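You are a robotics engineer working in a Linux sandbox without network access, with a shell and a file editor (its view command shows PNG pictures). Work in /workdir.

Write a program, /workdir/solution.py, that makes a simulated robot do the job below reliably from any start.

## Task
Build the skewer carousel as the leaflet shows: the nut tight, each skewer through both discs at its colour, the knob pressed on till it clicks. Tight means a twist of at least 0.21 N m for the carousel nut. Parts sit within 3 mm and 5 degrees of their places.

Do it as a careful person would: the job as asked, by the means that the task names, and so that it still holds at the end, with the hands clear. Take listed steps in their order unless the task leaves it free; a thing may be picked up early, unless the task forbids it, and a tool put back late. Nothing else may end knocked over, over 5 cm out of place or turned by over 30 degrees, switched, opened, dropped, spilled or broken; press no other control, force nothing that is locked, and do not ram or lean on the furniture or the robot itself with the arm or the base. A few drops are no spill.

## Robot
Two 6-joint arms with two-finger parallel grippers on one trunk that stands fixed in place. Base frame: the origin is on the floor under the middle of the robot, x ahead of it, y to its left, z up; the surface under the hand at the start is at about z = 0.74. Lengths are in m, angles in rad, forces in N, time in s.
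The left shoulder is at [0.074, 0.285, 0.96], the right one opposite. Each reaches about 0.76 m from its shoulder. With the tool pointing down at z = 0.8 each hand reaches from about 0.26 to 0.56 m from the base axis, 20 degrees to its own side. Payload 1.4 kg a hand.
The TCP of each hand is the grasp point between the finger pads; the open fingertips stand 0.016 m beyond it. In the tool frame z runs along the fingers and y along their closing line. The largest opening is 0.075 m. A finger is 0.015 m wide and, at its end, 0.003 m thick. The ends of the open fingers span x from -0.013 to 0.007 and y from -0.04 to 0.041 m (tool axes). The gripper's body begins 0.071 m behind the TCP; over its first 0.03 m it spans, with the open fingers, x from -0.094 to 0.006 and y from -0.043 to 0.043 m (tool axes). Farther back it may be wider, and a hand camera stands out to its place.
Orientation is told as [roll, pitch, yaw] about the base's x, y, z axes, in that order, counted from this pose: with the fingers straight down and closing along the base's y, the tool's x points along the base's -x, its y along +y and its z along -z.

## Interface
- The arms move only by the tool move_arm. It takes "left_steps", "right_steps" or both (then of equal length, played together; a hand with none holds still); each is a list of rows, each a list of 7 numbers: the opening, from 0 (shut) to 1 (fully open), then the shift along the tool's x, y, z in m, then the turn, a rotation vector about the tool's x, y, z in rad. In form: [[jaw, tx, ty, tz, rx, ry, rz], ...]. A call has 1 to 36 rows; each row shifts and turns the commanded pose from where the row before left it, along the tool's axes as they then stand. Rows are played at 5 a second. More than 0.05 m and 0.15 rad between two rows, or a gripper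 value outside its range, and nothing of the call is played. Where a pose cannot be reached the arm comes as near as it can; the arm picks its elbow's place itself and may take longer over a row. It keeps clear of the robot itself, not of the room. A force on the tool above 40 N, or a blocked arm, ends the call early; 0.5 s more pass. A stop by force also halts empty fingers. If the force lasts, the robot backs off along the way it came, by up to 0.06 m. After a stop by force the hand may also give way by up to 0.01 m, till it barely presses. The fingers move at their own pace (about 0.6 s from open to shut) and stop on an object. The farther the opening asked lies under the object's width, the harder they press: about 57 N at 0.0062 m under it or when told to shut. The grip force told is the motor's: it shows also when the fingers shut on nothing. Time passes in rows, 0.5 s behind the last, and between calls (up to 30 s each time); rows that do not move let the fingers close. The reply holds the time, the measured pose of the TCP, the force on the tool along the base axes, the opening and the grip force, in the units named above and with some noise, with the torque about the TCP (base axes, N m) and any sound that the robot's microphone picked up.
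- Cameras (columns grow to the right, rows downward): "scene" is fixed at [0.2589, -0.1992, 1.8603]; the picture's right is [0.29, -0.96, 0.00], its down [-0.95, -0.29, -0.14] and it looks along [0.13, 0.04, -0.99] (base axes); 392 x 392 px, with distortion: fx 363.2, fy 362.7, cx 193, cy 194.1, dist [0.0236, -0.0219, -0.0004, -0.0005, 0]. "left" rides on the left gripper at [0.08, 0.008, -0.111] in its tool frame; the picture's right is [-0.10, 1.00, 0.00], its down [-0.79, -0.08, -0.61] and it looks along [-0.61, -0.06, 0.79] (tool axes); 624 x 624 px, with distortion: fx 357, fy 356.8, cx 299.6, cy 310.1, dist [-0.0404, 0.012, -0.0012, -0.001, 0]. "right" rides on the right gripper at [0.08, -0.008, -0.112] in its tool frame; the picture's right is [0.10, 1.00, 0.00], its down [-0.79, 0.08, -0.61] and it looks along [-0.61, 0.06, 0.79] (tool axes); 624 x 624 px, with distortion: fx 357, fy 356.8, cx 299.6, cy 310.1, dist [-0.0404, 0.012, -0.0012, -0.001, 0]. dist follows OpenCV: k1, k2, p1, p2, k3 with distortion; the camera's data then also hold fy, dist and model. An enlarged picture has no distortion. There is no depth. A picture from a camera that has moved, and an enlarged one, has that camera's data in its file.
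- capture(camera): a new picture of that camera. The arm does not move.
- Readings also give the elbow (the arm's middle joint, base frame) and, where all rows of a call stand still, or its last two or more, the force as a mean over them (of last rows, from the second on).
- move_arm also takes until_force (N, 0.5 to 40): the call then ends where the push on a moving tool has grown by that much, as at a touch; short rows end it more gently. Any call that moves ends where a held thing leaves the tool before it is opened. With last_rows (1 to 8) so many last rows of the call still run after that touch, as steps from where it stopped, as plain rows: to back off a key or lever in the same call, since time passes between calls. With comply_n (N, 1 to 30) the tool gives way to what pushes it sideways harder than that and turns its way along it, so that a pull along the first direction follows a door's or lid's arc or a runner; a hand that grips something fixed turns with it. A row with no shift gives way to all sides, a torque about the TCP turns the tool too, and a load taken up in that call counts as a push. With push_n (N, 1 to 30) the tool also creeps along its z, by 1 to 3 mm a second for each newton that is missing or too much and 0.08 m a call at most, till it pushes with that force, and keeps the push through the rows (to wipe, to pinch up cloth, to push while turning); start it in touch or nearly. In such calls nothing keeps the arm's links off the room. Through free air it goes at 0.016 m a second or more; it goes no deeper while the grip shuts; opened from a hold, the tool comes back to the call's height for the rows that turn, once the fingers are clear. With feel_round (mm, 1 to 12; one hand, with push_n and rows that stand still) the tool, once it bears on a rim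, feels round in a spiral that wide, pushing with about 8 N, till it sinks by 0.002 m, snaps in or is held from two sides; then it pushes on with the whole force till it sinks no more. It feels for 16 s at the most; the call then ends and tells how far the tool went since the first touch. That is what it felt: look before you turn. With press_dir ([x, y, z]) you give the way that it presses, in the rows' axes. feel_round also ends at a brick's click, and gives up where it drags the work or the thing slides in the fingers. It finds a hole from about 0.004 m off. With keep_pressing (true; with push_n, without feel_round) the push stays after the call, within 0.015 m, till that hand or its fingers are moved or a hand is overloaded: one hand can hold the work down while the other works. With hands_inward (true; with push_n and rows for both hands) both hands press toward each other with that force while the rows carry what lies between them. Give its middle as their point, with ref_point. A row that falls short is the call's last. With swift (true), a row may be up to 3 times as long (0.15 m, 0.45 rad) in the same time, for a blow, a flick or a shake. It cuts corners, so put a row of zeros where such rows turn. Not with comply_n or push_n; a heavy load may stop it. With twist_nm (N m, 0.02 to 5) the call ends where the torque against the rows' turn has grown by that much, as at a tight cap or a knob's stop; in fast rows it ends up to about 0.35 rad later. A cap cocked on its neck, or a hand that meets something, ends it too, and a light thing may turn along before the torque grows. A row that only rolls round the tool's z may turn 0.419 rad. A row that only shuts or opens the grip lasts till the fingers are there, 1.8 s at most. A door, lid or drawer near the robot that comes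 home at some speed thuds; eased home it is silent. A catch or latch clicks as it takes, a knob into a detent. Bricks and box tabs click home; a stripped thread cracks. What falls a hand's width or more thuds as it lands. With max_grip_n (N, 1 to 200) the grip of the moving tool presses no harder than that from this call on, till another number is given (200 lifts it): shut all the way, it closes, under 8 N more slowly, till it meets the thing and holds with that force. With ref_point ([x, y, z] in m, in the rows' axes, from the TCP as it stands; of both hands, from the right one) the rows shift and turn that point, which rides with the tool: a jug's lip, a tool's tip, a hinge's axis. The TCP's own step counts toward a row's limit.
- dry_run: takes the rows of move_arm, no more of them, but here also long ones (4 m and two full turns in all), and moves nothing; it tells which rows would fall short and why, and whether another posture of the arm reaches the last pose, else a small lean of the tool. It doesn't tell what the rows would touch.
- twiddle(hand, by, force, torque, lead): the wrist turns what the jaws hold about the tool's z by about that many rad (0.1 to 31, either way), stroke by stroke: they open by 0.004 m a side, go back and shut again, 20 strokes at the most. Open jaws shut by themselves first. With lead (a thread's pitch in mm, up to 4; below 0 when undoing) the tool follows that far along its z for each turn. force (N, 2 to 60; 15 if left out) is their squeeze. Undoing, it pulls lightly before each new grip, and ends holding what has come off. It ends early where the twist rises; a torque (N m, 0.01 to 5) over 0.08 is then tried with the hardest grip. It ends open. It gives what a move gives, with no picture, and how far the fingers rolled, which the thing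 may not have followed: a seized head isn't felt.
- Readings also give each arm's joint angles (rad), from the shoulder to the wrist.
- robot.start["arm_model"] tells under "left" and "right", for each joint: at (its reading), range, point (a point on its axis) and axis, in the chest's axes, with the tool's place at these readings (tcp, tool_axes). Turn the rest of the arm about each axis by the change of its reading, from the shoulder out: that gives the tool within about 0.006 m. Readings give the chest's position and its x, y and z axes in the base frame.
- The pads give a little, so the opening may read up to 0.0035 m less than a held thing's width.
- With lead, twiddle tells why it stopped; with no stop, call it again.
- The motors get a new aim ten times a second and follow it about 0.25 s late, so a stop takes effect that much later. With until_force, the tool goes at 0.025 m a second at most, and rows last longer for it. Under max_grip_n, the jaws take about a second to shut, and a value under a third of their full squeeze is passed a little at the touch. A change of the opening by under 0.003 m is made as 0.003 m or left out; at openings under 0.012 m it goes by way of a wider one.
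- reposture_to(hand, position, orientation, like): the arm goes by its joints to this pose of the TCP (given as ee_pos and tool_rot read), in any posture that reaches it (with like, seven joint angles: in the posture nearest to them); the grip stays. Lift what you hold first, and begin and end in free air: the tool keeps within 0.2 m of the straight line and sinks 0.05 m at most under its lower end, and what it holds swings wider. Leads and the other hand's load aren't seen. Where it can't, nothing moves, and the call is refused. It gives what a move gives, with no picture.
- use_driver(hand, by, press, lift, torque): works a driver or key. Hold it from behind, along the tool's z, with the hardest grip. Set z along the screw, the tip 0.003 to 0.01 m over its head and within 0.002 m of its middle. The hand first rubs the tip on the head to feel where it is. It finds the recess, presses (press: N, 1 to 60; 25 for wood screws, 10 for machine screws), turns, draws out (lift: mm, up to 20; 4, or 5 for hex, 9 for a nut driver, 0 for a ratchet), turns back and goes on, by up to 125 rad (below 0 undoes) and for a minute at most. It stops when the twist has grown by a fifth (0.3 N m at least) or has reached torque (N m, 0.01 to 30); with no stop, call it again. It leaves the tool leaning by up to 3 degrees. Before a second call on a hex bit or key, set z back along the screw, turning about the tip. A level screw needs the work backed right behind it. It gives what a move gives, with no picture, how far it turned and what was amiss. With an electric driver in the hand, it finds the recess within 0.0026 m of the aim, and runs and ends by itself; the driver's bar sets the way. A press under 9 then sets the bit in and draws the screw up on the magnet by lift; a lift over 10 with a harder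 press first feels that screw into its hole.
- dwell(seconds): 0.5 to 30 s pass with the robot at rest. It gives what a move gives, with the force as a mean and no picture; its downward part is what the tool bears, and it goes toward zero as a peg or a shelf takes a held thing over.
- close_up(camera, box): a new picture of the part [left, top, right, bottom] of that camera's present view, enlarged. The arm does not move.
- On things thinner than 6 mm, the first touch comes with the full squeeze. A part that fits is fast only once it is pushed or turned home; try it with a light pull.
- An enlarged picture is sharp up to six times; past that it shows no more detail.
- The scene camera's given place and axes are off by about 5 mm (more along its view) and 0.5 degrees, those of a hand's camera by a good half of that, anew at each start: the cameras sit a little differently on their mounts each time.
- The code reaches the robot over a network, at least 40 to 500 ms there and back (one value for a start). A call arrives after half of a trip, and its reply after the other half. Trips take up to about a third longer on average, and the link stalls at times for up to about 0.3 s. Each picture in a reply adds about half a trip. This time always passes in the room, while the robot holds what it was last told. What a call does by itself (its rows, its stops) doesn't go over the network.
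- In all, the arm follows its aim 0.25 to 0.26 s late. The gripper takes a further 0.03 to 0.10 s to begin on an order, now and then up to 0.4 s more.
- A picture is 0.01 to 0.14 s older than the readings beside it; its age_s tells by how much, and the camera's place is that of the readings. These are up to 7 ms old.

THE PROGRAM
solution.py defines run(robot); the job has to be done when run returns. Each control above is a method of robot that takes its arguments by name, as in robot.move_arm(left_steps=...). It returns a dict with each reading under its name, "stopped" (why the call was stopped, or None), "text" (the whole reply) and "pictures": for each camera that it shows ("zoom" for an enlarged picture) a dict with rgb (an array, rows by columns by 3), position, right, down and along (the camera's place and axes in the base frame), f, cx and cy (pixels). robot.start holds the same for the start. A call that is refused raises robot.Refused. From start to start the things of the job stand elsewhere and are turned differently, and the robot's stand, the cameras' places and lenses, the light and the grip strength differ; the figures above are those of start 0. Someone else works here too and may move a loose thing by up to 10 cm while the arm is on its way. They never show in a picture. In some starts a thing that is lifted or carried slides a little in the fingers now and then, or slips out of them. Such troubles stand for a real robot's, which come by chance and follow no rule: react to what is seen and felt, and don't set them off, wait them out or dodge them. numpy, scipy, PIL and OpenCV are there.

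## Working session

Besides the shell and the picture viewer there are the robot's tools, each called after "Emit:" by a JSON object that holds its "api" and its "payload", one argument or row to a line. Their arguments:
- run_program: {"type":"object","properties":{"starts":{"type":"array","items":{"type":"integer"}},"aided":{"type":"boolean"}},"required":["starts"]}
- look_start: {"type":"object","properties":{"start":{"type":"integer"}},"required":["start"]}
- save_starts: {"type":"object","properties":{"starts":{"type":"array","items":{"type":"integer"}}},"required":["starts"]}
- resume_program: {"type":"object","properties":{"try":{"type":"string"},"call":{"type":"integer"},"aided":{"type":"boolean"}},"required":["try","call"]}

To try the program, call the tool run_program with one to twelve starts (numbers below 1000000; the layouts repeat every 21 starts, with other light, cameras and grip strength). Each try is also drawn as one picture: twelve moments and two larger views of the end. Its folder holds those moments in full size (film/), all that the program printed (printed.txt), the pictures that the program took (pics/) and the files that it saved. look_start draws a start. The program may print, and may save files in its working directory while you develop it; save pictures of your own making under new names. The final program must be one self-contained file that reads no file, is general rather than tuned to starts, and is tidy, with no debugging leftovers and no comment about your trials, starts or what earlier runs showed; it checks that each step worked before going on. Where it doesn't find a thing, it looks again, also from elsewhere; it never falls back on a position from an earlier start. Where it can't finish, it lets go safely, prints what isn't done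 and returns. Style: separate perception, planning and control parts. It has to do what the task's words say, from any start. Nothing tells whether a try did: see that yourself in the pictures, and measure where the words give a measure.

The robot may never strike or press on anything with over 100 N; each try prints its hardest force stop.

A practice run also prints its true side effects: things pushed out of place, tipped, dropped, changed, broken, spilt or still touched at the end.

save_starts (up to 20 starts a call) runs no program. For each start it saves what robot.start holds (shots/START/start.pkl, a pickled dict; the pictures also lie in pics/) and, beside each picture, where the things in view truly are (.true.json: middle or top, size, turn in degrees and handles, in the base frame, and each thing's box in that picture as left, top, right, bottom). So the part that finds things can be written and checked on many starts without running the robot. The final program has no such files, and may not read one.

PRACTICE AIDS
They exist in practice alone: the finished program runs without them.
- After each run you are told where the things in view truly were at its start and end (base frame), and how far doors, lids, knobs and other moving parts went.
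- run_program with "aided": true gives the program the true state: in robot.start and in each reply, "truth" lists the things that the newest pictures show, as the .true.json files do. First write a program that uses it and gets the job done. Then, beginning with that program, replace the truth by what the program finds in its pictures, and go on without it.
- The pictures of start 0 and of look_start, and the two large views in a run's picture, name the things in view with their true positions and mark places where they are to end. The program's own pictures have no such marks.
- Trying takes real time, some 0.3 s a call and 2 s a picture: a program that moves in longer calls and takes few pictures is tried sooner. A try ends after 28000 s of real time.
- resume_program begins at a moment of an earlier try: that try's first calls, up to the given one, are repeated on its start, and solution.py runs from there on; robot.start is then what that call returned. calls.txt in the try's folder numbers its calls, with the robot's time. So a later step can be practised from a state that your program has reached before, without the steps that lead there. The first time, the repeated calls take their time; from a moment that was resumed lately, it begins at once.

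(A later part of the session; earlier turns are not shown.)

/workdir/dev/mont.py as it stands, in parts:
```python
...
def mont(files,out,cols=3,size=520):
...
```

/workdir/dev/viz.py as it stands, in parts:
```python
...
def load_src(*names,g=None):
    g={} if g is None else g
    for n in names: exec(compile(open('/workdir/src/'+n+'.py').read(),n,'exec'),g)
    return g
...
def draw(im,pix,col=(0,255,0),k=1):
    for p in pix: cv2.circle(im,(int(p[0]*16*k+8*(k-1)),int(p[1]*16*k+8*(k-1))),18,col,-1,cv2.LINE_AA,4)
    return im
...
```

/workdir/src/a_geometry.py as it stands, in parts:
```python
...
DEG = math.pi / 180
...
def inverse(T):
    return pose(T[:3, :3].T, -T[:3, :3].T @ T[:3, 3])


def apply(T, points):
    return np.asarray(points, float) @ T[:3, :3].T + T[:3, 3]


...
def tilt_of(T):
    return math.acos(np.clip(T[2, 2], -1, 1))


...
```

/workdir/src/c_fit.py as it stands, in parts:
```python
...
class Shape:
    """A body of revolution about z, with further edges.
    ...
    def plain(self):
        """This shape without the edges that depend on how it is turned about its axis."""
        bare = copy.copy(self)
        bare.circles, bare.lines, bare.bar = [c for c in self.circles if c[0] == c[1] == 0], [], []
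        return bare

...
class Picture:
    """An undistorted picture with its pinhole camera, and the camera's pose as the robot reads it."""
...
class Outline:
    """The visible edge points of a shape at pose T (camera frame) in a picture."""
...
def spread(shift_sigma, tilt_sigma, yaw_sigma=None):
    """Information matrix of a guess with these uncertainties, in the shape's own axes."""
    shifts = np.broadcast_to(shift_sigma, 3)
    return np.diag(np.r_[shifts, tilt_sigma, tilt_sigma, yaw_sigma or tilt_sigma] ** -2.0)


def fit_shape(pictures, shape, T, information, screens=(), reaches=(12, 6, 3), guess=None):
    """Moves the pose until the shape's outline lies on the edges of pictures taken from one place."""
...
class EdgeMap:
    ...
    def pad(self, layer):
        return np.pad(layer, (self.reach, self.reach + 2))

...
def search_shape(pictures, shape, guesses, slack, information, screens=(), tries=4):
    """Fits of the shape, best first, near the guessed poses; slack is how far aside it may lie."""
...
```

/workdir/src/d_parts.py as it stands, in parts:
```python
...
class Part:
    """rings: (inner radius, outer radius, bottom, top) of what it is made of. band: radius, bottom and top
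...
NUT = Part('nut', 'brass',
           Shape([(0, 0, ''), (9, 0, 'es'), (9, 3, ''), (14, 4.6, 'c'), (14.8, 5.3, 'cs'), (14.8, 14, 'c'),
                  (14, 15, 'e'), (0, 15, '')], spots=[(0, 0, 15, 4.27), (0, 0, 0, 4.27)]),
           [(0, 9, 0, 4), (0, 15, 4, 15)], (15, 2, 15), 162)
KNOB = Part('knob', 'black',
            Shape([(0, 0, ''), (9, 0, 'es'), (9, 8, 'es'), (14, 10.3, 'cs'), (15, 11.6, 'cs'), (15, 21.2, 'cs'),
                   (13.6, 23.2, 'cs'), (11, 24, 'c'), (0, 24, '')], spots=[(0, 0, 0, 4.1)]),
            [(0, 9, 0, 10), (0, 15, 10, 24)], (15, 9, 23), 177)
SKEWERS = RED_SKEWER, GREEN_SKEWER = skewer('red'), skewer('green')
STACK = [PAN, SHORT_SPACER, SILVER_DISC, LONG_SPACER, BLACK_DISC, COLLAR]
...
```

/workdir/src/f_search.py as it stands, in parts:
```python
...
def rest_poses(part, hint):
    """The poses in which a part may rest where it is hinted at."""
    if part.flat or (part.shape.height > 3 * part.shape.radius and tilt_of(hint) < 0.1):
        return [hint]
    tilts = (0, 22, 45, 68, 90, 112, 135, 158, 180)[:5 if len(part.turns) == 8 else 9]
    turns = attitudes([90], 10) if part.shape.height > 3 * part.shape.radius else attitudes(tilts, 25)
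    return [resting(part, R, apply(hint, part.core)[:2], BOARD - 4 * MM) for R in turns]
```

```bash
cd /workdir; cat src/f_search.py dev/x2.py dev/viz.py dev/dm.py dev/crop.py; ls runs | tail -8; ls runs/030_start3; cat runs/030*/summary.txt
```

```text
# ======================================================================================
# Perception: where on the table a part may be
# ======================================================================================

WORK_AREA = np.array([(0.18, -0.56), (0.74, 0.64)])
GRAIN = 1.25 * MM


def ramp(value, low, high):
    return np.clip((value - low) / (high - low), 0, 1)


def materials(tones, sample):
    """For each material, how much these tones look like it; sample holds the tones of a whole view."""
    warmth = sample[:, 0] - sample[:, 2]
    low, high = np.percentile(warmth, (10, 40))
    cast = tones - np.median((sample - sample[:, 1:2])[(warmth >= low) & (warmth <= high)], 0)
    red, yellow = cast[..., 0] - cast[..., 1], cast[..., 1] - cast[..., 2]
    rest, found = 1.0, {}
    for name, share in (('red', ramp(red - 0.3 * yellow, 0.3, 0.5)),
                        ('green', ramp(0.3 * yellow - red, 0.25, 0.4) * ramp(red, -0.05, -0.15)),
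                        ('brass', ramp(yellow - 1.2 * red, 0.15, 0.3)),
                        ('wood', ramp(red + yellow, 0.25, 0.45)),
                        ('black', ramp(tones[..., 1] - np.percentile(sample[:, 1], 75), -0.35, -0.6)),
                        ('pale', 1.0)):
        found[name] = rest * share
        rest = rest - found[name]
    found['steel'] = found['pale'] + 0.5 * found['black'] + 0.7 * found['wood']
    return found


def resting(part, R, xy, level):
    """The pose of a part that is turned by R and touches the level, with its core over a point."""
    return pose(R, [*(xy - (R @ part.core)[:2]), level - (part.points @ R[2]).min()])


def attitudes(tilts, spacing):
    """Turns that tilt an upright thing by these angles, in directions about spacing apart (degrees)."""
    counts = [max(1, round(360 * math.sin(tilt * DEG) / spacing)) for tilt in tilts]
    return [turn(axis) for tilt, count in zip(tilts, counts) for axis in ring(tilt * DEG, 0, count)]


class Overview(Picture):
    """What a picture shows of the work area, laid level: x runs up and y to the left."""

    CORNERS = WORK_AREA + [[-0.08], [0.12]]
    CELL = 0.08

    def __init__(self, picture, camera):
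        eye = camera[:3, 3]
        (near, right), (far, left) = self.CORNERS
        size = round((left - right) / GRAIN), round((far - near) / GRAIN)
        super().__init__(dict(rgb=np.zeros(size[::-1] + (3,), np.uint8), f=(eye[2] - BOARD) / GRAIN,
                              cx=(left - eye[1]) / GRAIN, cy=(far - eye[0]) / GRAIN,
                              position=eye, right=(0, -1, 0), down=(-1, 0, 0), along=(0, 0, -1)))
        rays = self.ray(np.stack(np.meshgrid(*map(np.arange, size)), -1))
        source = np.float32(picture.project(rays @ self.camera[:3, :3].T @ camera[:3, :3])).clip(-9, 9999)
        self.rgb = cv2.remap(picture.rgb, source, None, cv2.INTER_LINEAR, borderMode=cv2.BORDER_REPLICATE)
        self.clear = cv2.remap(picture.clear, source, None, cv2.INTER_NEAREST) * (rays[..., 2] > 0.5)
        tones = picture.tones(1.0)
        self.materials = {name: cv2.remap(np.float32(share), source, None, cv2.INTER_LINEAR) * self.clear
                          for name, share in materials(tones, tones[picture.clear > 0]).items()}
        self.edges = EdgeMap(self, 1.0, 0.55 * self.CELL / GRAIN)
        self.layers = {name: self.edges.pad(share) for name, share in self.materials.items()}

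    def share(self, material, X):
        """How much of these points is of the material, for every shift of them within reach."""
        pixels = self.project(X)
        return self.edges.means(itertools.repeat(self.layers[material]), pixels[self.inside(pixels, 1)])

    def hints(self, part, R, cell, level):
        """Poses, all turned by R, at which edges and colour suit the part; each with a score."""
        shape, found = part.shape.plain(), []
        margin = int(0.55 * (self.CELL - cell) / GRAIN)
        window = np.pad(np.ones((2 * (self.edges.reach - margin) + 1,) * 2), margin)
        for xy in itertools.product(*(np.arange(low + cell / 2, high, cell) for low, high in WORK_AREA.T)):
            T = inverse(self.camera) @ resting(part, R, xy, level)
            flesh = apply(T, part.flesh)
            share = self.share(part.material, flesh) * window
            if share.max() < 0.5 or not self.inside(self.project(flesh)).all():
                continue
            scores = self.edges.scores(Outline(self, shape, T, pitch=3.5))
            if part.material != 'steel':
                scores += 0.4 * (share - self.share(part.material, flesh + 1.6 * (flesh - flesh.mean(0))))
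            elif not part.flat:
                hole, rim = (apply(T, ring(radius, shape.height, 8)) for radius in (3 * MM, 12 * MM))
                scores += 0.4 * (self.share('black', hole) - self.share('black', rim) if R[2, 2] > 0.9 else 0.5)
            found += [(score, self.camera @ shift(*step * flesh[:, 2].mean() / self.f) @ T)
                      for score, step in self.edges.peaks(scores * ramp(share, 0.3, 0.7), 3) if score > 0.25]
        return found


def likely_places(part, overviews, level):
    """Poses at which the part may be, first those that several views agree on."""
    choices = [(np.eye(3), Overview.CELL)]
    if part.shape.height > 3 * part.shape.radius:
        lying = attitudes([90], 15)[:12] if part is LONG_SPACER else attitudes([90], 60)
        choices = [(np.eye(3), 0.03)] + [(R, Overview.CELL) for R in lying]
    hints = [(score, k, T) for k, view in enumerate(overviews) for R, cell in choices
             for score, T in view.hints(part, R, cell, level)]
    if not hints:
        return []
    scores, views, poses = map(np.array, zip(*sorted(hints, key=lambda hint: -hint[0])[:1500]))
    cores = poses[:, :3, :3] @ part.core + poses[:, :3, 3]
    near = norm(cores[:, None] - cores, axis=2) < 10 * MM + 0.3 * part.shape.radius
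    support = sum((near * scores * (views == k)).max(1) ** 2 for k in set(views))
    places = []
    for k in np.argsort(-scores - 0.4 * np.sqrt(support)):
        if not near[k, places].any():
            places.append(k)
    return poses[places]


def find_boards(overviews):
    """The wooden boards, each as a slab and its pose."""
    wood, table = (sum(view.materials[name] for view in overviews) for name in ('wood', 'pale'))
    mask = cv2.morphologyEx(np.uint8(wood > table + 0.1), cv2.MORPH_OPEN, np.ones((7, 7)))
    found = []
    for contour in cv2.findContours(mask, cv2.RETR_EXTERNAL, cv2.CHAIN_APPROX_SIMPLE)[0]:
        (u, v), (width, length), angle = cv2.minAreaRect(contour)
        if min(width, length) * GRAIN > 0.15:
            found.append((slab(length * GRAIN, width * GRAIN, BOARD - TABLE),
                          upright([*(Overview.CORNERS[1] - np.array([v, u]) * GRAIN), TABLE], -angle * DEG)))
    return found


def rack_under(skewers):
    """The rack, as a slab and its pose, from the skewers that stand in it."""
    tips = np.array([thing.T[:2, 3] for thing in skewers])
    along = np.linalg.svd(tips - tips.mean(0))[2][0]
    reach = (tips - tips.mean(0)) @ along
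    middle = tips.mean(0) + along * (reach.max() + reach.min()) / 2
    return slab(np.ptp(reach) + 2 * RACK_END, RACK_WIDTH, RACK_HEIGHT), upright([*middle, BOARD], heading(along))


def rest_poses(part, hint):
    """The poses in which a part may rest where it is hinted at."""
    if part.flat or (part.shape.height > 3 * part.shape.radius and tilt_of(hint) < 0.1):
        return [hint]
    tilts = (0, 22, 45, 68, 90, 112, 135, 158, 180)[:5 if len(part.turns) == 8 else 9]
    turns = attitudes([90], 10) if part.shape.height > 3 * part.shape.radius else attitudes(tilts, 25)
    return [resting(part, R, apply(hint, part.core)[:2], BOARD - 4 * MM) for R in turns]
def say(h,label):
    r=h.reply; extra={k:v for k,v in r.items() if 'sound' in k or 'heard' in k}
    L=[l for l in r['text'].split('\n') if not l.startswith(('left','right','chest','clock','truth')) and 'joints allow' not in l]
    print(' ',label,'t=%.0f'%r['clock'],'F',np.array(r.get(h.side+'_mean force',h.reading('ft_force'))),'M',h.reading('ft_torque'),'gap %.1f'%(h.reading('finger_gap')*1000),'grip',h.reading('grasp_force'),extra or '',' | '.join(L)[:300])
def plan(hand,thing,goals,lifts,wish,leans):
    G,lean,rise=grasps(thing.part,leans); P=hand.planner; w=jaw_room(thing.part)
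    cost=(np.abs(lean-wish)/(12*DEG)+rise/(3*MM))[:,None]+np.zeros(len(goals))
    pick=raised(thing.T@G,[0,0.02,HOVER])[:,None]; place=raised(np.array(goals)[None]@G[:,None],lifts)
    t=time.time(); ch,c=P.best(cost,(pick,w),(place,w))
    if ch is None: raise Trouble('no grasp')
    print('plan',thing.part.name,'lean %.0f rise %.1f cost %.2f %.1fs'%(lean[ch[0]]/DEG,rise[ch[0]]*1000,c,time.time()-t),'q',hand.linkage.joints(pick[ch[0],0,0])/DEG,hand.linkage.joints(place[ch][0])/DEG)
    return G[ch[0]],ch[1]
def take(world,eyes,hand,thing,grasp,lift=0.03):
    hand.opening=jaw_room(thing.part)
    hand.travel(shift(z=HOVER)@thing.T@grasp)
    assert eyes.look(hand,thing,slack=0.012)
    goal=world.as_seen(thing)@grasp
    hand.glide(shift(z=0.022)@goal); assert eyes.look(hand,thing)
    seen=world.as_seen(thing); goal=seen@grasp
    hand.settle(shift(z=0.018)@goal,within=1.0*MM)
    st=hand.slide(goal,step=0.004,until_force=8); say(hand,'down'); hand.settle(goal,within=1.0*MM,tries=2); print('  at',difference(goal,hand.pose)*1000)
    hand.hold=inverse(hand.pose)@seen; hand.hold[1,3]-=apply(hand.hold,[0,0,apply(grasp,PAD)[2]])[1]
    hand.set_jaws(0); say(hand,'shut'); world.remove(thing); hand.load=thing.part
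    hand.glide(shift(z=lift)@hand.pose,step=0.008); say(hand,'lifted')
    h0=hand.hold; assert eyes.look_at_load(hand); print('  hold change',difference(h0,hand.hold)*1000)
def stack(world,eyes,hand,thing,foot,wish):
    part=thing.part; turns=[pose(rot_z(k*QUARTER)) for k in range(4)]
    top=STUD_TOP+8*MM; engaged=max(part.seat,0.153-part.shape.height-0.012 if part is not LONG_SPACER else 0.1)
    grasp,k=plan(hand,thing,[foot.T@t for t in turns],[top+0.015,top,engaged+0.001],wish*DEG,np.arange(20,56,2.5)*DEG)
    take(world,eyes,hand,thing,grasp)
    at=lambda F,z:F@turns[k]@shift(z=z)@inverse(hand.hold)
    hand.travel(at(foot.T,top+0.012))
    h0=hand.hold; assert eyes.look_at_load(hand); print('  hold change',difference(h0,hand.hold)*1000)
    eyes.look(hand,foot); F=world.as_seen(foot); print('  local',difference(foot.T,F)*1000)
    hole=hand.hold[:3,3]
    hand.glide(at(F,top)); hand.settle(at(F,top-0.004),hole); print('  at',difference(at(F,top-.004),hand.pose)*1000)
    zs=np.arange(engaged,part.seat,-0.002)[::1]; zs=np.r_[zs,part.seat]
    q=hand.linkage.joints(np.array([at(F,z) for z in zs])); ok=(hand.planner.room(q,jaw_room(part))>0)&(hand.linkage.margin(q)>0.03); low=zs[max(0,np.argmin(np.r_[ok,False])-1)]
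    print('  lowest %.0f seat %.0f'%(low*1000,part.seat*1000))
    st=hand.slide(at(F,low),step=0.005,until_force=10); say(hand,'lowered'); print('  at',difference(F@turns[k],hand.pose@hand.hold)*1000)
    eyes.look_at_load(hand)
    hand.relax(); hand.set_jaws(jaw_room(part)); say(hand,'opened'); hand.load=None
    hand.glide(hand.pose@shift(z=-0.06)); say(hand,'away')
    foot.riders.append((part,turns[k]@shift(z=part.seat))); foot.shape=foot.shape.topped(part.shape,part.seat); world.loosen(foot,None,2*MM,2*DEG)
    eyes.look(hand,foot)

def drag(world,eyes,hand,foot,xy):
    P=hand.planner; G=[];cost=[]
    for k in range(4):
        for lean in np.arange(25,56,5)*DEG:
            for z in (0.09,0.1,0.11,0.12,0.13):
                G.append(tool_pose([0,0,z],k*QUARTER,lean)@pose(p=-PAD*[1,0,0.3])); cost.append(z/0.02)
    G=np.array(G); end=upright([*xy,TABLE],yaw_of(foot.T)); back=shift(z=-0.05)
    runs=np.stack([foot.T@G@back,foot.T@G],1); ends=np.stack([end@G@back,end@G],1)
    (i,),c=P.best(np.array(cost)+P.strain(ends),(runs,0.04)); g=G[i]; print('drag',g[:3,3]*1000,tilt_of(g@pose(FINGERS_DOWN))/DEG,c)
    hand.opening=0.04; hand.travel(foot.T@g@back); eyes.look(hand,foot); F=world.as_seen(foot)
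    hand.glide(F@g); hand.settle(F@g); hand.set_jaws(0); say(hand,'shut'); hold=inverse(hand.pose)@F
    for share in (0.3,0.6,1.0):
        st=hand.follow(hand.linkage.joints(np.array([blend(hand.pose,blend(F,end,share)@inverse(hold),(k+1)/8) for k in range(8)]))); say(hand,'dragged'); print('  at',difference(blend(F,end,share),hand.pose@hold)*1000)
    hand.relax(); say(hand,'relaxed'); world.loosen(foot,upright([*(hand.pose@hold)[:2,3],TABLE],yaw_of(hand.pose@hold)),5*MM,3*DEG)
    hand.set_jaws(0.04); say(hand,'open'); hand.glide(hand.pose@back); eyes.look(hand,foot)
def run(robot):
    robot=Counted(robot)
    world,eyes,H,TH=boot(robot); foot=TH[FOOT]
    checkpoint(robot,'boot',(world,eyes,H,TH))
    drag(world,eyes,H['right'],foot,(0.37,foot.T[1,3]-0.015))
    for part in STACK:
        h=H['right' if part is PAN else 'left']
        stack(world,eyes,h,TH[part],foot,50 if part.seat<0.05 else 38)
        if part is PAN: h.travel(park(h))
    h.travel(park(h))
    checkpoint(robot,'stacked',(world,eyes,H,TH))
import json,glob,cv2,numpy as np,os
def load_src(*names,g=None):
    g={} if g is None else g
    for n in names: exec(compile(open('/workdir/src/'+n+'.py').read(),n,'exec'),g)
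    return g
def rundir(d):
    return sorted(glob.glob('/workdir/runs/*'),key=os.path.getmtime)[-1] if d=='-' else glob.glob('/workdir/runs/'+d+'*')[0]
def picdata(run,n):
    f=glob.glob(rundir(run)+'/pics/%03d_*.png'%n)[0]
    d=json.load(open(f[:-4]+'.json')); d['rgb']=cv2.imread(f)[:,:,::-1].copy(); return d
def draw(im,pix,col=(0,255,0),k=1):
    for p in pix: cv2.circle(im,(int(p[0]*16*k+8*(k-1)),int(p[1]*16*k+8*(k-1))),18,col,-1,cv2.LINE_AA,4)
    return im
def bright(rgb): return (255*(rgb[:,:,::-1]/255.)**0.7).astype(np.uint8).copy()
import sys,glob; sys.path.insert(0,'/workdir/dev')
from mont import mont; from viz import rundir
fs=sorted(glob.glob(rundir(sys.argv[1])+'/**/*.jpg',recursive=True)); import cv2
sel=eval('np.r_['+sys.argv[2]+']',{'np':__import__('numpy')})
ims=[cv2.imread(fs[i-1]) for i in sel if i<=len(fs)]
mont(ims,'/workdir/pics/m.png',int(sys.argv[3]) if len(sys.argv)>3 else 4,int(sys.argv[4]) if len(sys.argv)>4 else 400)
import sys,pickle; sys.path.insert(0,'/workdir/dev')
from viz import *; from mont import mont
ims=[]
for f in sorted(glob.glob('/workdir/runs/%s*/keep/examine*.pkl'%sys.argv[1])):
    name,hint,P=pickle.load(open(f,'rb'))
    if name==sys.argv[2]: ims+=[(255*(p['rgb'][:,:,::-1]/255.)**float(sys.argv[3])).astype(np.uint8) for p in P]
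mont(eval('ims['+sys.argv[6]+']'),'/workdir/pics/m.png',int(sys.argv[4]),int(sys.argv[5]))
028_start9
029_start11
029_start18
029_start2
029_start25
029_start36
030_start15
030_start3
calls.txt
cp_survey.pkl
dbg
film
film.png
glances.pkl
keep
pics
printed.txt
solution.py
summary.txt
missing ['red skewer', 'red skewer'] rounds 3 calls 229 t=621 real 379 | foot [3 5 0] y2 t0/0; drip pan [ 7  5 -3] y2 t1/0; silver d [-4 11 -2] y1 t0/0; black di [-4  6 -1] y1 t1/0; green sk [13 10 -1] y0 t2/1; red skew [12  7 -2] y-0 t2/1; green sk [12  8 -1] y0 t1/1; red skew [11  6 -2] y-0 t1/1; green sk [13  8 -1] y0 t2/1; long spa [-8 12 -2] y1 t1/0; short sp [-8 10 -2] y1 t1/0; knob at [ 637 -184  763] t54; nut [4 9 1] y0 t2/0; brass co [-10   7   0] y-1 t20/21; green sk [12  5 -2] y0 t2/1
missing [] rounds 1 calls 127 t=354 real 232 | foot [ 1 -9  0] y-1 t0/0; drip pan [ -4 -10  -1] y-0 t1/0; silver d [  5 -10  -2] y-1 t0/0; black di [ 5 -6  0] y-1 t0/0; red skew [-7 -9 -3] y0 t1/1; green sk [ -6 -10  -2] y0 t1/1; red skew [ -6 -10  -2] y0 t1/1; green sk [ -5 -13   0] y0 t1/1; red skew [-6 -8 -2] y0 t1/1; green sk [ -5 -12  -1] y0 t1/1; red skew [ -6 -11  -1] y0 t1/1; green sk [ -6 -13   0] y0 t2/1; long spa [ 8 -9 -2] y-1 t0/0; short sp [ 8 -7 -2] y-1 t0/0; knob at [ 673 -310  759] t177; brass co [ 9 -4 -1] y-1 t1/0; nut [ -3 -14   4] y0 t2/0
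```

View /workdir/start0/pics/000_scene.png

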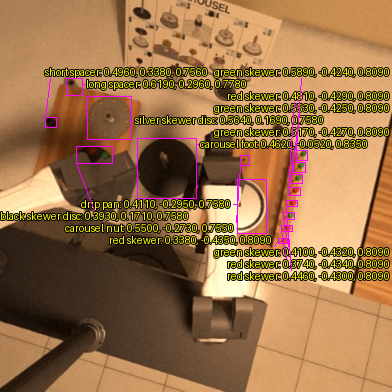

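```bash
cd /workdir; cat dev/measure2.py dev/mont.py; ls runs/030*/keep | head -60; python3 dev/crop.py 030 knob 0.45 4 400 : ; python3 - <<'E'
import glob,pickle
for f in sorted(glob.glob('/workdir/runs/0[23]*/keep/examine*.pkl')):
    try:
        name,hint,P=pickle.load(open(f,'rb'))
    except Exception as e: print(f,e); continue
    if name in('knob','nut'): print(f,name,[ (t['name'],t['size'] if 'size' in t else '') for t in P[0]['truth'] if 'knob' in t['name'] or 'nut' in t['name']])
E
```

```text
from measure import *
M['foot']=(M['foot'][0],[8,6.7,153.5,4.2,160,3.85,94,190])
M['nut']=(lambda r,H,rt,h,c:Shape([(0,0,''),(r-.5,0,''),(r,0.5,'s'),(r,H-c,''),(rt,H,'e'),(0,H,'')],[],[(0,0,H,h)]),[14.7,15,13.6,4.1,1.2])
def knob(rn,z1,r,z2,z3,r4,z4,r5,H,h): return Shape([(0,0,''),(rn,0,'es'),(rn,z1,'es'),(r-1,z2,'s'),(r,z2+1.2,'s'),(r,z3,'s'),(r4,z4,'s'),(r5,H,'o'),(0,H,'')],[],[(0,0,0,h)])
M['knob']=(knob,[9.5,9,15,12,24,14.2,26,12,27,4.2])
def skew(rr,z1,c1,c2,r): return Shape([(0,0,''),(rr,33,'s'),(rr,z1,''),(r-c1,z1,'s'),(r,z1+c1,'s'),(r,122-c2,'s'),(r-c2,122,'e'),(0,122,'')])
M['skewer']=(skew,[2,100,1.3,1.3,7.5])
ims=[]
ims+=calib('foot',[('005',[49,50],[0.423,0.035,0.74],-178),('007',[3,4],[0.476,-0.012,0.74],-86)],[0,1,2,3,4,5,7])[1::2]
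ims+=calib('nut',[('005',[31],[0.558,-0.114,0.748],0)],[2,3])
lie=[pose(rot_z(a*DEG)@rot_y(t*DEG),[0.636,-0.193,0.754])@shift(z=-0.014) for a in range(-30,31,10) for t in (70,80,90,100)]
ims+=calib('knob',[('005',[35],[0.636,-0.193,0.754],0,lie),('005',[38],[0.636,-0.193,0.754],0,lie),('007',[17],[0.555,-0.305,0.748],0)],[0,1,3,4,5,6,7,8,9],its=6)
ims+=calib('skewer',[('007',[23],[0.522,-0.392,0.748],0),('007',[23],[0.57,-0.39,0.748],0)],[0,1,2,3])
mont(ims,'/workdir/pics/m.png',4,500)
import sys,glob,cv2,numpy as np,os
def last(): return sorted(glob.glob('/workdir/runs/*'),key=os.path.getmtime)[-1]
def mont(files,out,cols=3,size=520):
    ims=[]
    for f in files:
        im=cv2.imread(f) if isinstance(f,str) else f
        im=cv2.resize(im,(size,size),interpolation=cv2.INTER_AREA)
        if isinstance(f,str): cv2.putText(im,os.path.basename(f)[:-4],(4,16),0,0.55,(255,255,0),1)
        ims.append(im)
    while len(ims)%cols: ims.append(np.zeros_like(ims[0]))
    cv2.imwrite(out,np.vstack([np.hstack(ims[i:i+cols]) for i in range(0,len(ims),cols)]))
if __name__=='__main__':
    d=sys.argv[1]; d=last() if d=='-' else glob.glob('/workdir/runs/'+d+'*')[0]
    fs=sorted(glob.glob(d+'/pics/'+sys.argv[2]+'.png'))
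    if len(sys.argv)>5: fs=eval('fs['+sys.argv[5]+']')
    print(len(fs)); mont(fs,'/workdir/pics/m.png',int(sys.argv[3]),int(sys.argv[4]))
runs/030_start15/keep:
examine_001.pkl
examine_008.pkl
examine_012.pkl
examine_016.pkl
examine_024.pkl
examine_029.pkl
examine_033.pkl
examine_037.pkl
examine_040.pkl
examine_051.pkl
examine_054.pkl
examine_057.pkl
examine_060.pkl
examine_063.pkl
examine_074.pkl
examine_076.pkl
examine_087.pkl

runs/030_start3/keep:
examine_001.pkl
examine_008.pkl
examine_012.pkl
examine_016.pkl
examine_021.pkl
examine_024.pkl
examine_027.pkl
examine_032.pkl
examine_035.pkl
examine_038.pkl
examine_042.pkl
examine_045.pkl
examine_048.pkl
examine_051.pkl
examine_054.pkl
examine_057.pkl
examine_060.pkl
/workdir/runs/030_start15/keep/examine_057.pkl knob [('carousel nut', [0.03, 0.03, 0.015])]
/workdir/runs/030_start3/keep/examine_054.pkl knob [('carousel nut', [0.03, 0.03, 0.015])]
/workdir/runs/030_start3/keep/examine_060.pkl nut [('carousel nut', [0.03, 0.03, 0.015])]
```

View /workdir/pics/m.png

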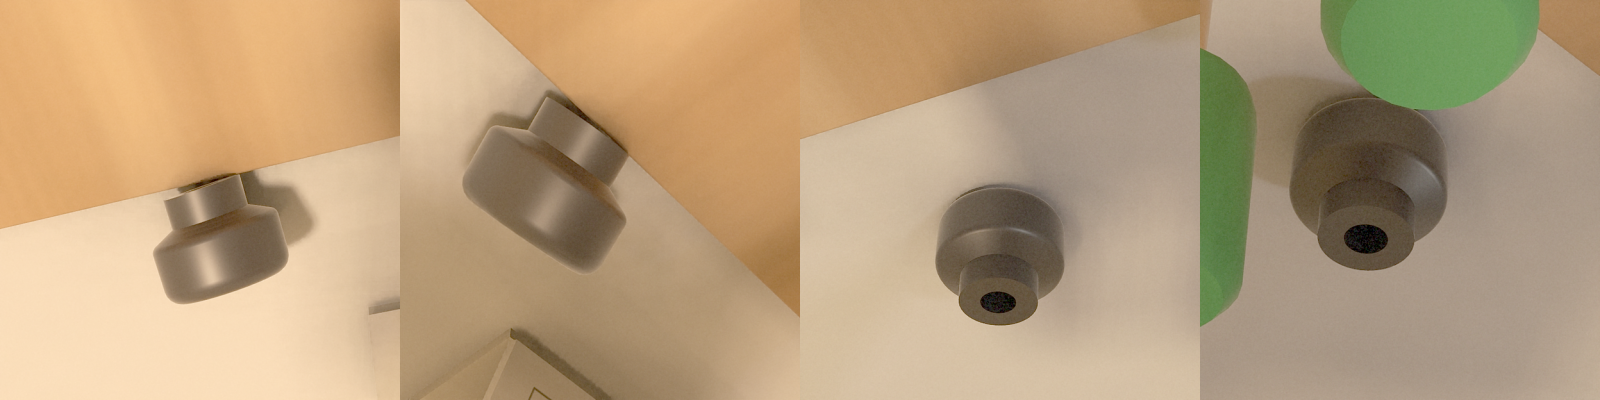

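```bash
cd /workdir; grep -l -i knob -r --include=*.true.json . | head; grep -h -i "knob" -r --include=*.txt runs | grep -v "first\|found\|pairs\|look\|plan" | head -10 | cut -c1-300; python3 - <<'E'
import glob,json
seen=set()
for f in glob.glob('/workdir/**/*.true.json',recursive=True):
    d=json.load(open(f)); L=d if isinstance(d,list) else d.get('things',d)
    for t in L:
        if isinstance(t,dict) and t.get('name') not in seen:
            seen.add(t.get('name')); print({k:v for k,v in t.items() if k!='box'})
E
cat dev/measure.py | head -40
```

```text
missing ['red skewer', 'red skewer'] rounds 3 calls 229 t=621 real 379 | foot [3 5 0] y2 t0/0; drip pan [ 7  5 -3] y2 t1/0; silver d [-4 11 -2] y1 t0/0; black di [-4  6 -1] y1 t1/0; green sk [13 10 -1] y0 t2/1; red skew [12  7 -2] y-0 t2/1; green sk [12  8 -1] y0 t1/1; red skew [11  6 -2] y-0 t1/1; 
missing [] rounds 1 calls 127 t=354 real 232 | foot [ 1 -9  0] y-1 t0/0; drip pan [ -4 -10  -1] y-0 t1/0; silver d [  5 -10  -2] y-1 t0/0; black di [ 5 -6  0] y-1 t0/0; red skew [-7 -9 -3] y0 t1/1; green sk [ -6 -10  -2] y0 t1/1; red skew [ -6 -10  -2] y0 t1/1; green sk [ -5 -13   0] y0 t1/1; red sk
{'name': 'carousel foot', 'centre': [0.435, 0.004, 0.835], 'size': [0.188, 0.188, 0.19], 'yaw': -85.0, 'tilt': 0, 'foot_top_z': [0.74, 0.93]}
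{'name': 'drip pan', 'centre': [0.436, -0.227, 0.758], 'size': [0.166, 0.166, 0.02], 'yaw': 117.0, 'tilt': 0, 'foot_top_z': [0.748, 0.768]}
{'name': 'short spacer', 'centre': [0.473, 0.334, 0.756], 'size': [0.03, 0.03, 0.016], 'yaw': 177.0, 'tilt': 0, 'foot_top_z': [0.748, 0.764]}
{'name': 'silver skewer disc', 'centre': [0.543, 0.226, 0.758], 'size': [0.14, 0.14, 0.02], 'yaw': -87.0, 'tilt': 0, 'foot_top_z': [0.748, 0.768]}
{'name': 'long spacer', 'centre': [0.597, 0.381, 0.778], 'size': [0.028, 0.028, 0.06], 'yaw': 112.0, 'tilt': 0, 'foot_top_z': [0.748, 0.808]}
{'name': 'black skewer disc', 'centre': [0.352, 0.225, 0.758], 'size': [0.14, 0.14, 0.02], 'yaw': -177.0, 'tilt': 0, 'foot_top_z': [0.748, 0.768]}
{'name': 'brass collar', 'centre': [0.372, 0.398, 0.755], 'size': [0.036, 0.036, 0.014], 'yaw': -39.0, 'tilt': 0, 'foot_top_z': [0.748, 0.762]}
{'name': 'red skewer', 'centre': [0.344, -0.364, 0.809], 'size': [0.015, 0.015, 0.122], 'yaw': -93.0, 'tilt': 1, 'foot_top_z': [0.748, 0.87]}
{'name': 'green skewer', 'centre': [0.416, -0.367, 0.809], 'size': [0.015, 0.015, 0.122], 'yaw': -93.0, 'tilt': 1, 'foot_top_z': [0.748, 0.87]}
{'name': 'carousel nut', 'centre': [0.622, -0.215, 0.755], 'size': [0.03, 0.03, 0.015], 'yaw': -1.0, 'tilt': 0, 'foot_top_z': [0.748, 0.763]}
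import sys; sys.path.insert(0,'/workdir/dev')
from viz import *; from mont import mont
load_src('a_geometry','c_fit',g=globals())
np.set_printoptions(precision=4,suppress=True,linewidth=200)
def square(h,z): 
    c=[(h,h,z),(-h,h,z),(-h,-h,z),(h,-h,z)]; return [(c[i],c[(i+1)%4]) for i in range(4)]
def ringp(R,z,r,a0=0): return [(R*math.cos(a0+k*math.pi/4),R*math.sin(a0+k*math.pi/4),z,r) for k in range(8)]
M={}
M['black']=(lambda t,hub,h,R,r,rr:Shape([(0,0,''),(70,0,'e'),(70,t,'e'),(hub,t,'es'),(hub,20,'e'),(0,20,'')],square(h,20),ringp(R,t,r)+ringp(R,t,rr)),[4,15,7,54,3.3,11])
M['silver']=(lambda t,hub,h,R,r:Shape([(0,0,''),(70,0,'e'),(70,t,'e'),(hub,t,'es'),(hub,20,'e'),(0,20,'')],square(h,20),ringp(R,t,r)),[4,15,7,54,4.5])
M['short']=(lambda H,h:Shape([(0,0,''),(15,0,'es'),(15,H,'e'),(0,H,'')],square(h,H)),[16,7])
M['long']=(lambda H,h:Shape([(0,0,''),(14,0,'es'),(14,H,'e'),(0,H,'')],square(h,H)+square(h,0)),[60,7])
M['collar']=(lambda H,h:Shape([(0,0,''),(18,0,'es'),(18,H,'e'),(0,H,'')],square(h,H)),[14,7])
M['pan']=(lambda H,ri,rb,t,hub,h:Shape([(0,0,''),(68,0,''),(83,H-2,''),(83,H,'e'),(ri,H,'e'),(rb,t,'e'),(hub,t,'es'),(hub,20,'e'),(0,20,'')],square(h,20)),[16,78,68,3,15,7]) 
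M['nut']=(lambda r,H,rt,h:Shape([(0,0,''),(r,0,'es'),(r,H-1,''),(rt,H,'e'),(0,H,'')],[],[(0,0,H,h)]),[14.7,15,14,4.2])
M['foot']=(lambda t,w,z1,w2,z2,r,R,H:Shape([(0,0,''),(R,0,'e'),(R,t,'e'),(w-.3,t,''),(w-.3,z1,''),(w2-.3,z2,''),(r,z2,'s'),(r,H-1.5,''),(r-1,H,'e'),(0,H,'')],bar=[(w,t),(w,z1),(w2,z2)]),[8,6.5,148,4,155,3.8,94,190])
def calib(name,views,free=None,its=4):
    fn,p=M[name]; p=np.array(p,float); Ts=[];PP=[]
    free=range(len(p)) if free is None else free
    for (run,ns,X,yaw,*rest) in views:
        pics=[Picture(picdata(run,n)) for n in ns]; PP.append(pics)
        sh=fn(*p); Ws=[upright(X,(yaw+k)*DEG) for k in (-4,0,4)] if not rest else rest[0]
        f=search_shape(pics,sh,[inverse(pics[0].camera)@W for W in Ws],0.03,spread(0.03,0.1,0.2),tries=6)[0]; Ts.append(f.T)
    for it in range(its):
        reach=[10,6,4,3,3,3][it]
        for inner in range(4):
            sh=fn(*p); A=[];b=[]
            for i,(pics,T) in enumerate(zip(PP,Ts)):
                for pic in pics:
                    o=Outline(pic,sh,T,pitch=4); off,cl=o.responses(pic,reach)
                    m=cl*np.exp(-0.5*(off/(reach*.45))**2); w=m.sum(1)/(m.sum(1)+.15); e=(m*off).sum(1)/(m.sum(1)+1e-9)
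                    Jp=np.zeros((len(e),len(p)+6*len(Ts)))
                    eye=inverse(T)[:3,3]
                    from scipy.spatial import cKDTree
                    for j in free:
                        q=p.copy(); q[j]+=0.05; P2,_,ed=fn(*q).outline(eye,0.00003)
                        for g in np.unique(o.edge):
                            k=o.edge==g; Q=P2[ed==g]
                            if len(Q)==0: continue
                            dd=Q[cKDTree(Q).query(o.points[k])[1]]-o.points[k]
```

```bash
cd /workdir; cat > dev/prof.py <<'E'
import sys,pickle; sys.path.insert(0,'/workdir/dev')
from viz import *; from mont import mont
load_src('a_geometry','b_arm','c_fit','d_parts','e_map','f_search',g=globals())
np.set_printoptions(precision=2,suppress=True,linewidth=200)
def pic(d):
    p=Picture.__new__(Picture); p.__dict__.update(d); p._tones={}; return p
def pairs(name,runs='0[3-9]'):
    out=[]
    for f in sorted(glob.glob('/workdir/runs/%s*/keep/examine*.pkl'%runs)):
        n,hint,P=pickle.load(open(f,'rb'))
        if n==name: out.append((hint,[pic(d) for d in P]))
    return out
def start(part,hint,P):
    poses=np.array(rest_poses(part,hint)); sh=part.shown.plain()
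    f=search_shape([P[0]],sh,inverse(P[0].guess)@poses,0.02,spread(.01,12*DEG),tries=10)[0]
    g=search_shape([P[1]],sh,[inverse(P[1].guess)@P[0].guess@f.T],0.015,spread(.01,4*DEG),tries=3)[0]
    return [f.T,g.T]
def scale(P,Ts,c):
    o=[p.guess[:3,3] for p in P]; d=[p.guess[:3,:3]@apply(T,c) for p,T in zip(P,Ts)]
    s,res=np.linalg.lstsq(np.c_[d[0],-d[1]],o[1]-o[0],rcond=None)[:2]; return s,np.sqrt(res)*1000
def total(fn,p,D,keep=False):
    sh=fn(*p); s=0
    for P,Ts in D:
        for i,q in enumerate(P):
            f=fit_shape([q],sh,Ts[i],spread(.01,3*DEG),(),(5,3)); s+=f.score
            if keep: Ts[i]=f.T
    return s/(2*len(D))
def tune(part,fn,p,free,D,steps=(0.6,0.3,0.15)):
    p=np.array(p,float)
    for k in range(2): best=total(fn,p,D,True)
    for st in steps:
        for rep in range(2):
            for j in free:
                for sg in (1,-1):
                    while True:
                        q=p.copy(); q[j]+=sg*st; s=total(fn,q,D)
                        if s>best+1e-3: p=q; best=total(fn,p,D,True)
                        else: break
        print(st,p,'%.3f'%best)
    ims=[]
    for P,Ts in D:
        print('scale',*scale(P,Ts,part.core),[round(tilt_of(q.guess@T)/DEG) for q,T in zip(P,Ts)],'z',[((q.guess@T)[2,3]*1000).round(1) for q,T in zip(P,Ts)])
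        for q,T in zip(P,Ts):
            im=(255*(q.rgb[:,:,::-1]/255.)**.5).astype(np.uint8).copy(); o=Outline(q,fn(*p),T,pitch=11); draw(im,o.pixels)
            c=o.pixels.mean(0).astype(int); r=int(np.ptp(o.pixels,axis=0).max()*.65); ims.append(np.pad(im,((r,r),(r,r),(0,0)))[c[1]:c[1]+2*r,c[0]:c[0]+2*r])
    mont(ims[:8],'/workdir/pics/m.png',4,400); return p
if __name__=='__main__':
    if sys.argv[1]=='knob':
        D=[(P,start(KNOB,h,P)) for h,P in pairs('knob')]
        def fn(rn,z1,r2,z2,z3,z4,r5,z5,r6,H,h): return Shape([(0,0,''),(rn,0,'es'),(rn,z1,'es'),(r2,z2,'cs'),(15,z3,'cs'),(15,z4,'cs'),(r5,z5,'cs'),(r6,H,'c'),(0,H,'')],spots=[(0,0,0,h)])
        tune(KNOB,fn,[9,8,14.3,10.8,12.2,21.2,13.6,23.2,11,24,4.1],range(11),D)
    if sys.argv[1]=='nut':
        D=[(P,start(NUT,h,P)) for h,P in pairs('nut')]
        def fn(r,z2,z3,rt,h): return Shape([(0,0,''),(9,0,'es'),(9,3,''),(r-.8,z2-.7,'c'),(r,z2,'cs'),(r,z3,'c'),(rt,15,'e'),(0,15,'')],spots=[(0,0,15,h),(0,0,0,h)])
        tune(NUT,fn,[14.8,5.3,14,14,4.27],range(1,5),D)
E
time python3 dev/prof.py knob
```

```text
0.6 [ 9.   8.  15.5 10.8 12.8 21.2 13.  23.2 10.4 24.   4.1] 0.626
0.3 [ 9.   8.  15.2 10.8 13.1 20.9 13.  23.2 10.4 24.   4.1] 0.642
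0.15 [ 9.    8.   15.2  10.65 13.1  20.9  13.   23.2  10.4  24.    4.1 ] 0.651
scale [1.07 1.07] [1.29] [54, 53] z [np.float64(761.9), np.float64(761.3)]
scale [1.04 1.03] [1.32] [179, 179] z [np.float64(770.4), np.float64(770.5)]
real	0m3.104s
user	0m3.199s
sys	0m0.076s
```

View /workdir/pics/m.png

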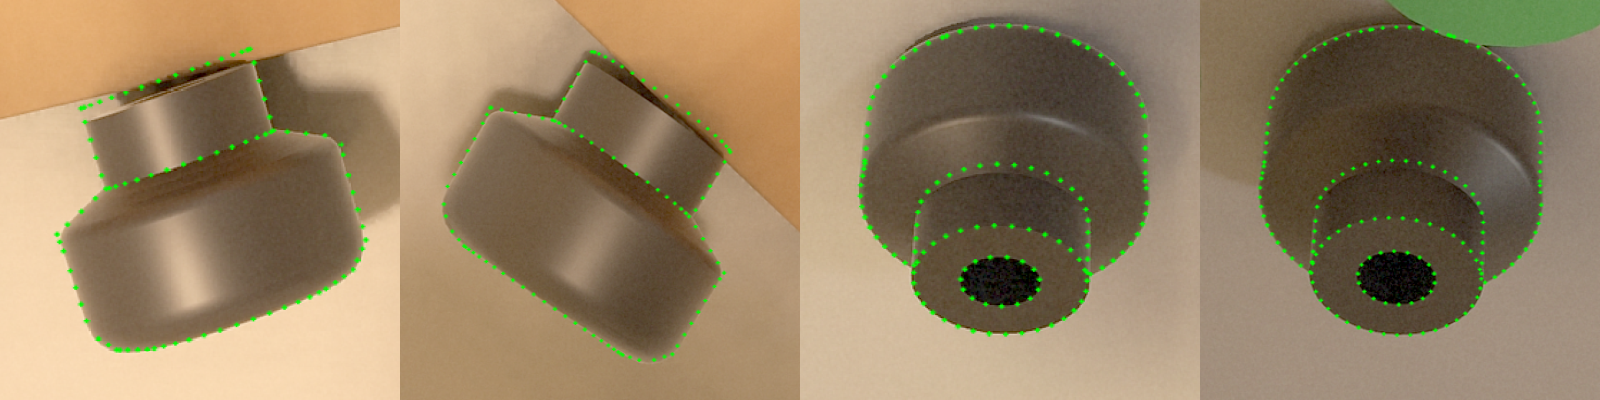

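```bash
cd /workdir; python3 - <<'E'
import re
s=open('dev/prof.py').read()
s=s.replace("(15,z3,'cs'),(15,z4,'cs')","(16,z3,'cs'),(16,z4,'cs')").replace("[9,8,14.3,10.8,12.2,21.2,13.6,23.2,11,24,4.1]","[9.6,7.2,15.2,10.3,11.8,20.5,14.5,23,12,24,4.3]")
open('dev/prof.py','w').write(s)
E
time python3 dev/prof.py knob
```

```text
0.6 [ 9.6  7.2 15.2  9.7 10.6 21.1 14.5 23.  12.  24.   4.3] 0.666
0.3 [ 9.6  7.2 15.2  9.7 10.9 21.1 14.5 23.3 11.7 24.   4.3] 0.675
0.15 [ 9.6   7.2  15.35  9.85 10.9  21.1  14.5  23.3  11.7  24.    4.3 ] 0.678
scale [1.06 1.  ] [1.59] [53, 55] z [np.float64(760.9), np.float64(748.3)]
scale [0.99 0.98] [1.33] [180, 179] z [np.float64(763.2), np.float64(761.1)]
real	0m3.192s
user	0m3.308s
sys	0m0.088s
```

View /workdir/pics/m.png

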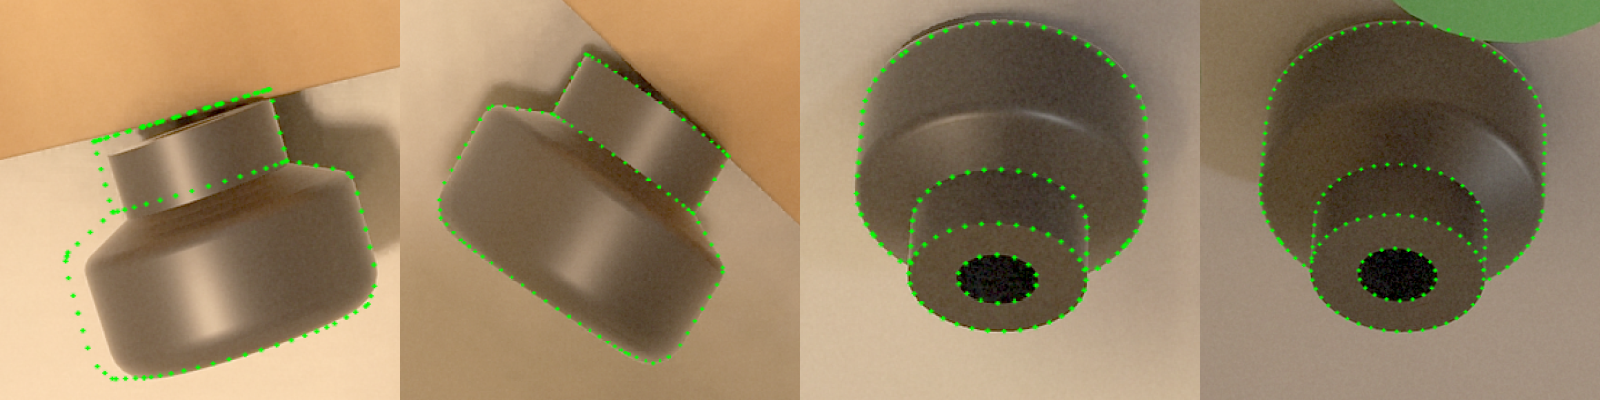

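```bash
cd /workdir; python3 - <<'E'
s=open('src/d_parts.py').read()
a=s.index("KNOB = Part("); b=s.index("SKEWERS = RED")
s=s[:a]+"""KNOB = Part('knob', 'black',
            Shape([(0, 0, ''), (9.6, 0, 'es'), (9.6, 7.2, 'es'), (15.35, 10, 'cs'), (16, 11, 'cs'), (16, 21, 'cs'),
                   (14.5, 23.3, 'cs'), (11.7, 24, 'c'), (0, 24, '')], spots=[(0, 0, 0, 4.3)]),
            [(0, 9.6, 0, 10), (0, 16, 10, 24)], (16, 9, 23), 177)
"""+s[b:]
open('src/d_parts.py','w').write(s)
E
python3 dev/prof.py knob; cp pics/m.png pics/k.png; python3 dev/prof.py nut; python3 - <<'E'
import cv2,numpy as np
cv2.imwrite('/workdir/pics/m.png',np.vstack([cv2.imread('/workdir/pics/k.png'),cv2.imread('/workdir/pics/m.png')]))
E
```

```text
0.6 [ 9.6  7.2 15.8 10.3 11.8 20.5 14.5 23.  12.6 24.   4.3] 0.533
0.3 [ 9.6  7.2 15.8 10.3 11.8 20.5 14.5 23.  12.6 24.   4.3] 0.533
0.15 [ 9.6   7.2  15.8  10.3  11.8  20.65 14.5  23.   12.6  24.    4.3 ] 0.536
scale [1.01 1.  ] [1.34] [45, 53] z [np.float64(746.0), np.float64(747.9)]
scale [1.06 1.03] [0.68] [50, 48] z [np.float64(748.3), np.float64(743.7)]
0.6 [14.8   4.7  11.6  14.    4.27] 0.514
0.3 [14.8   4.7  11.3  14.    4.27] 0.516
0.15 [14.8   5.15 11.15 13.85  4.27] 0.539
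scale [1.02 1.01] [1.] [1, 1] z [np.float64(752.8), np.float64(752.9)]
```

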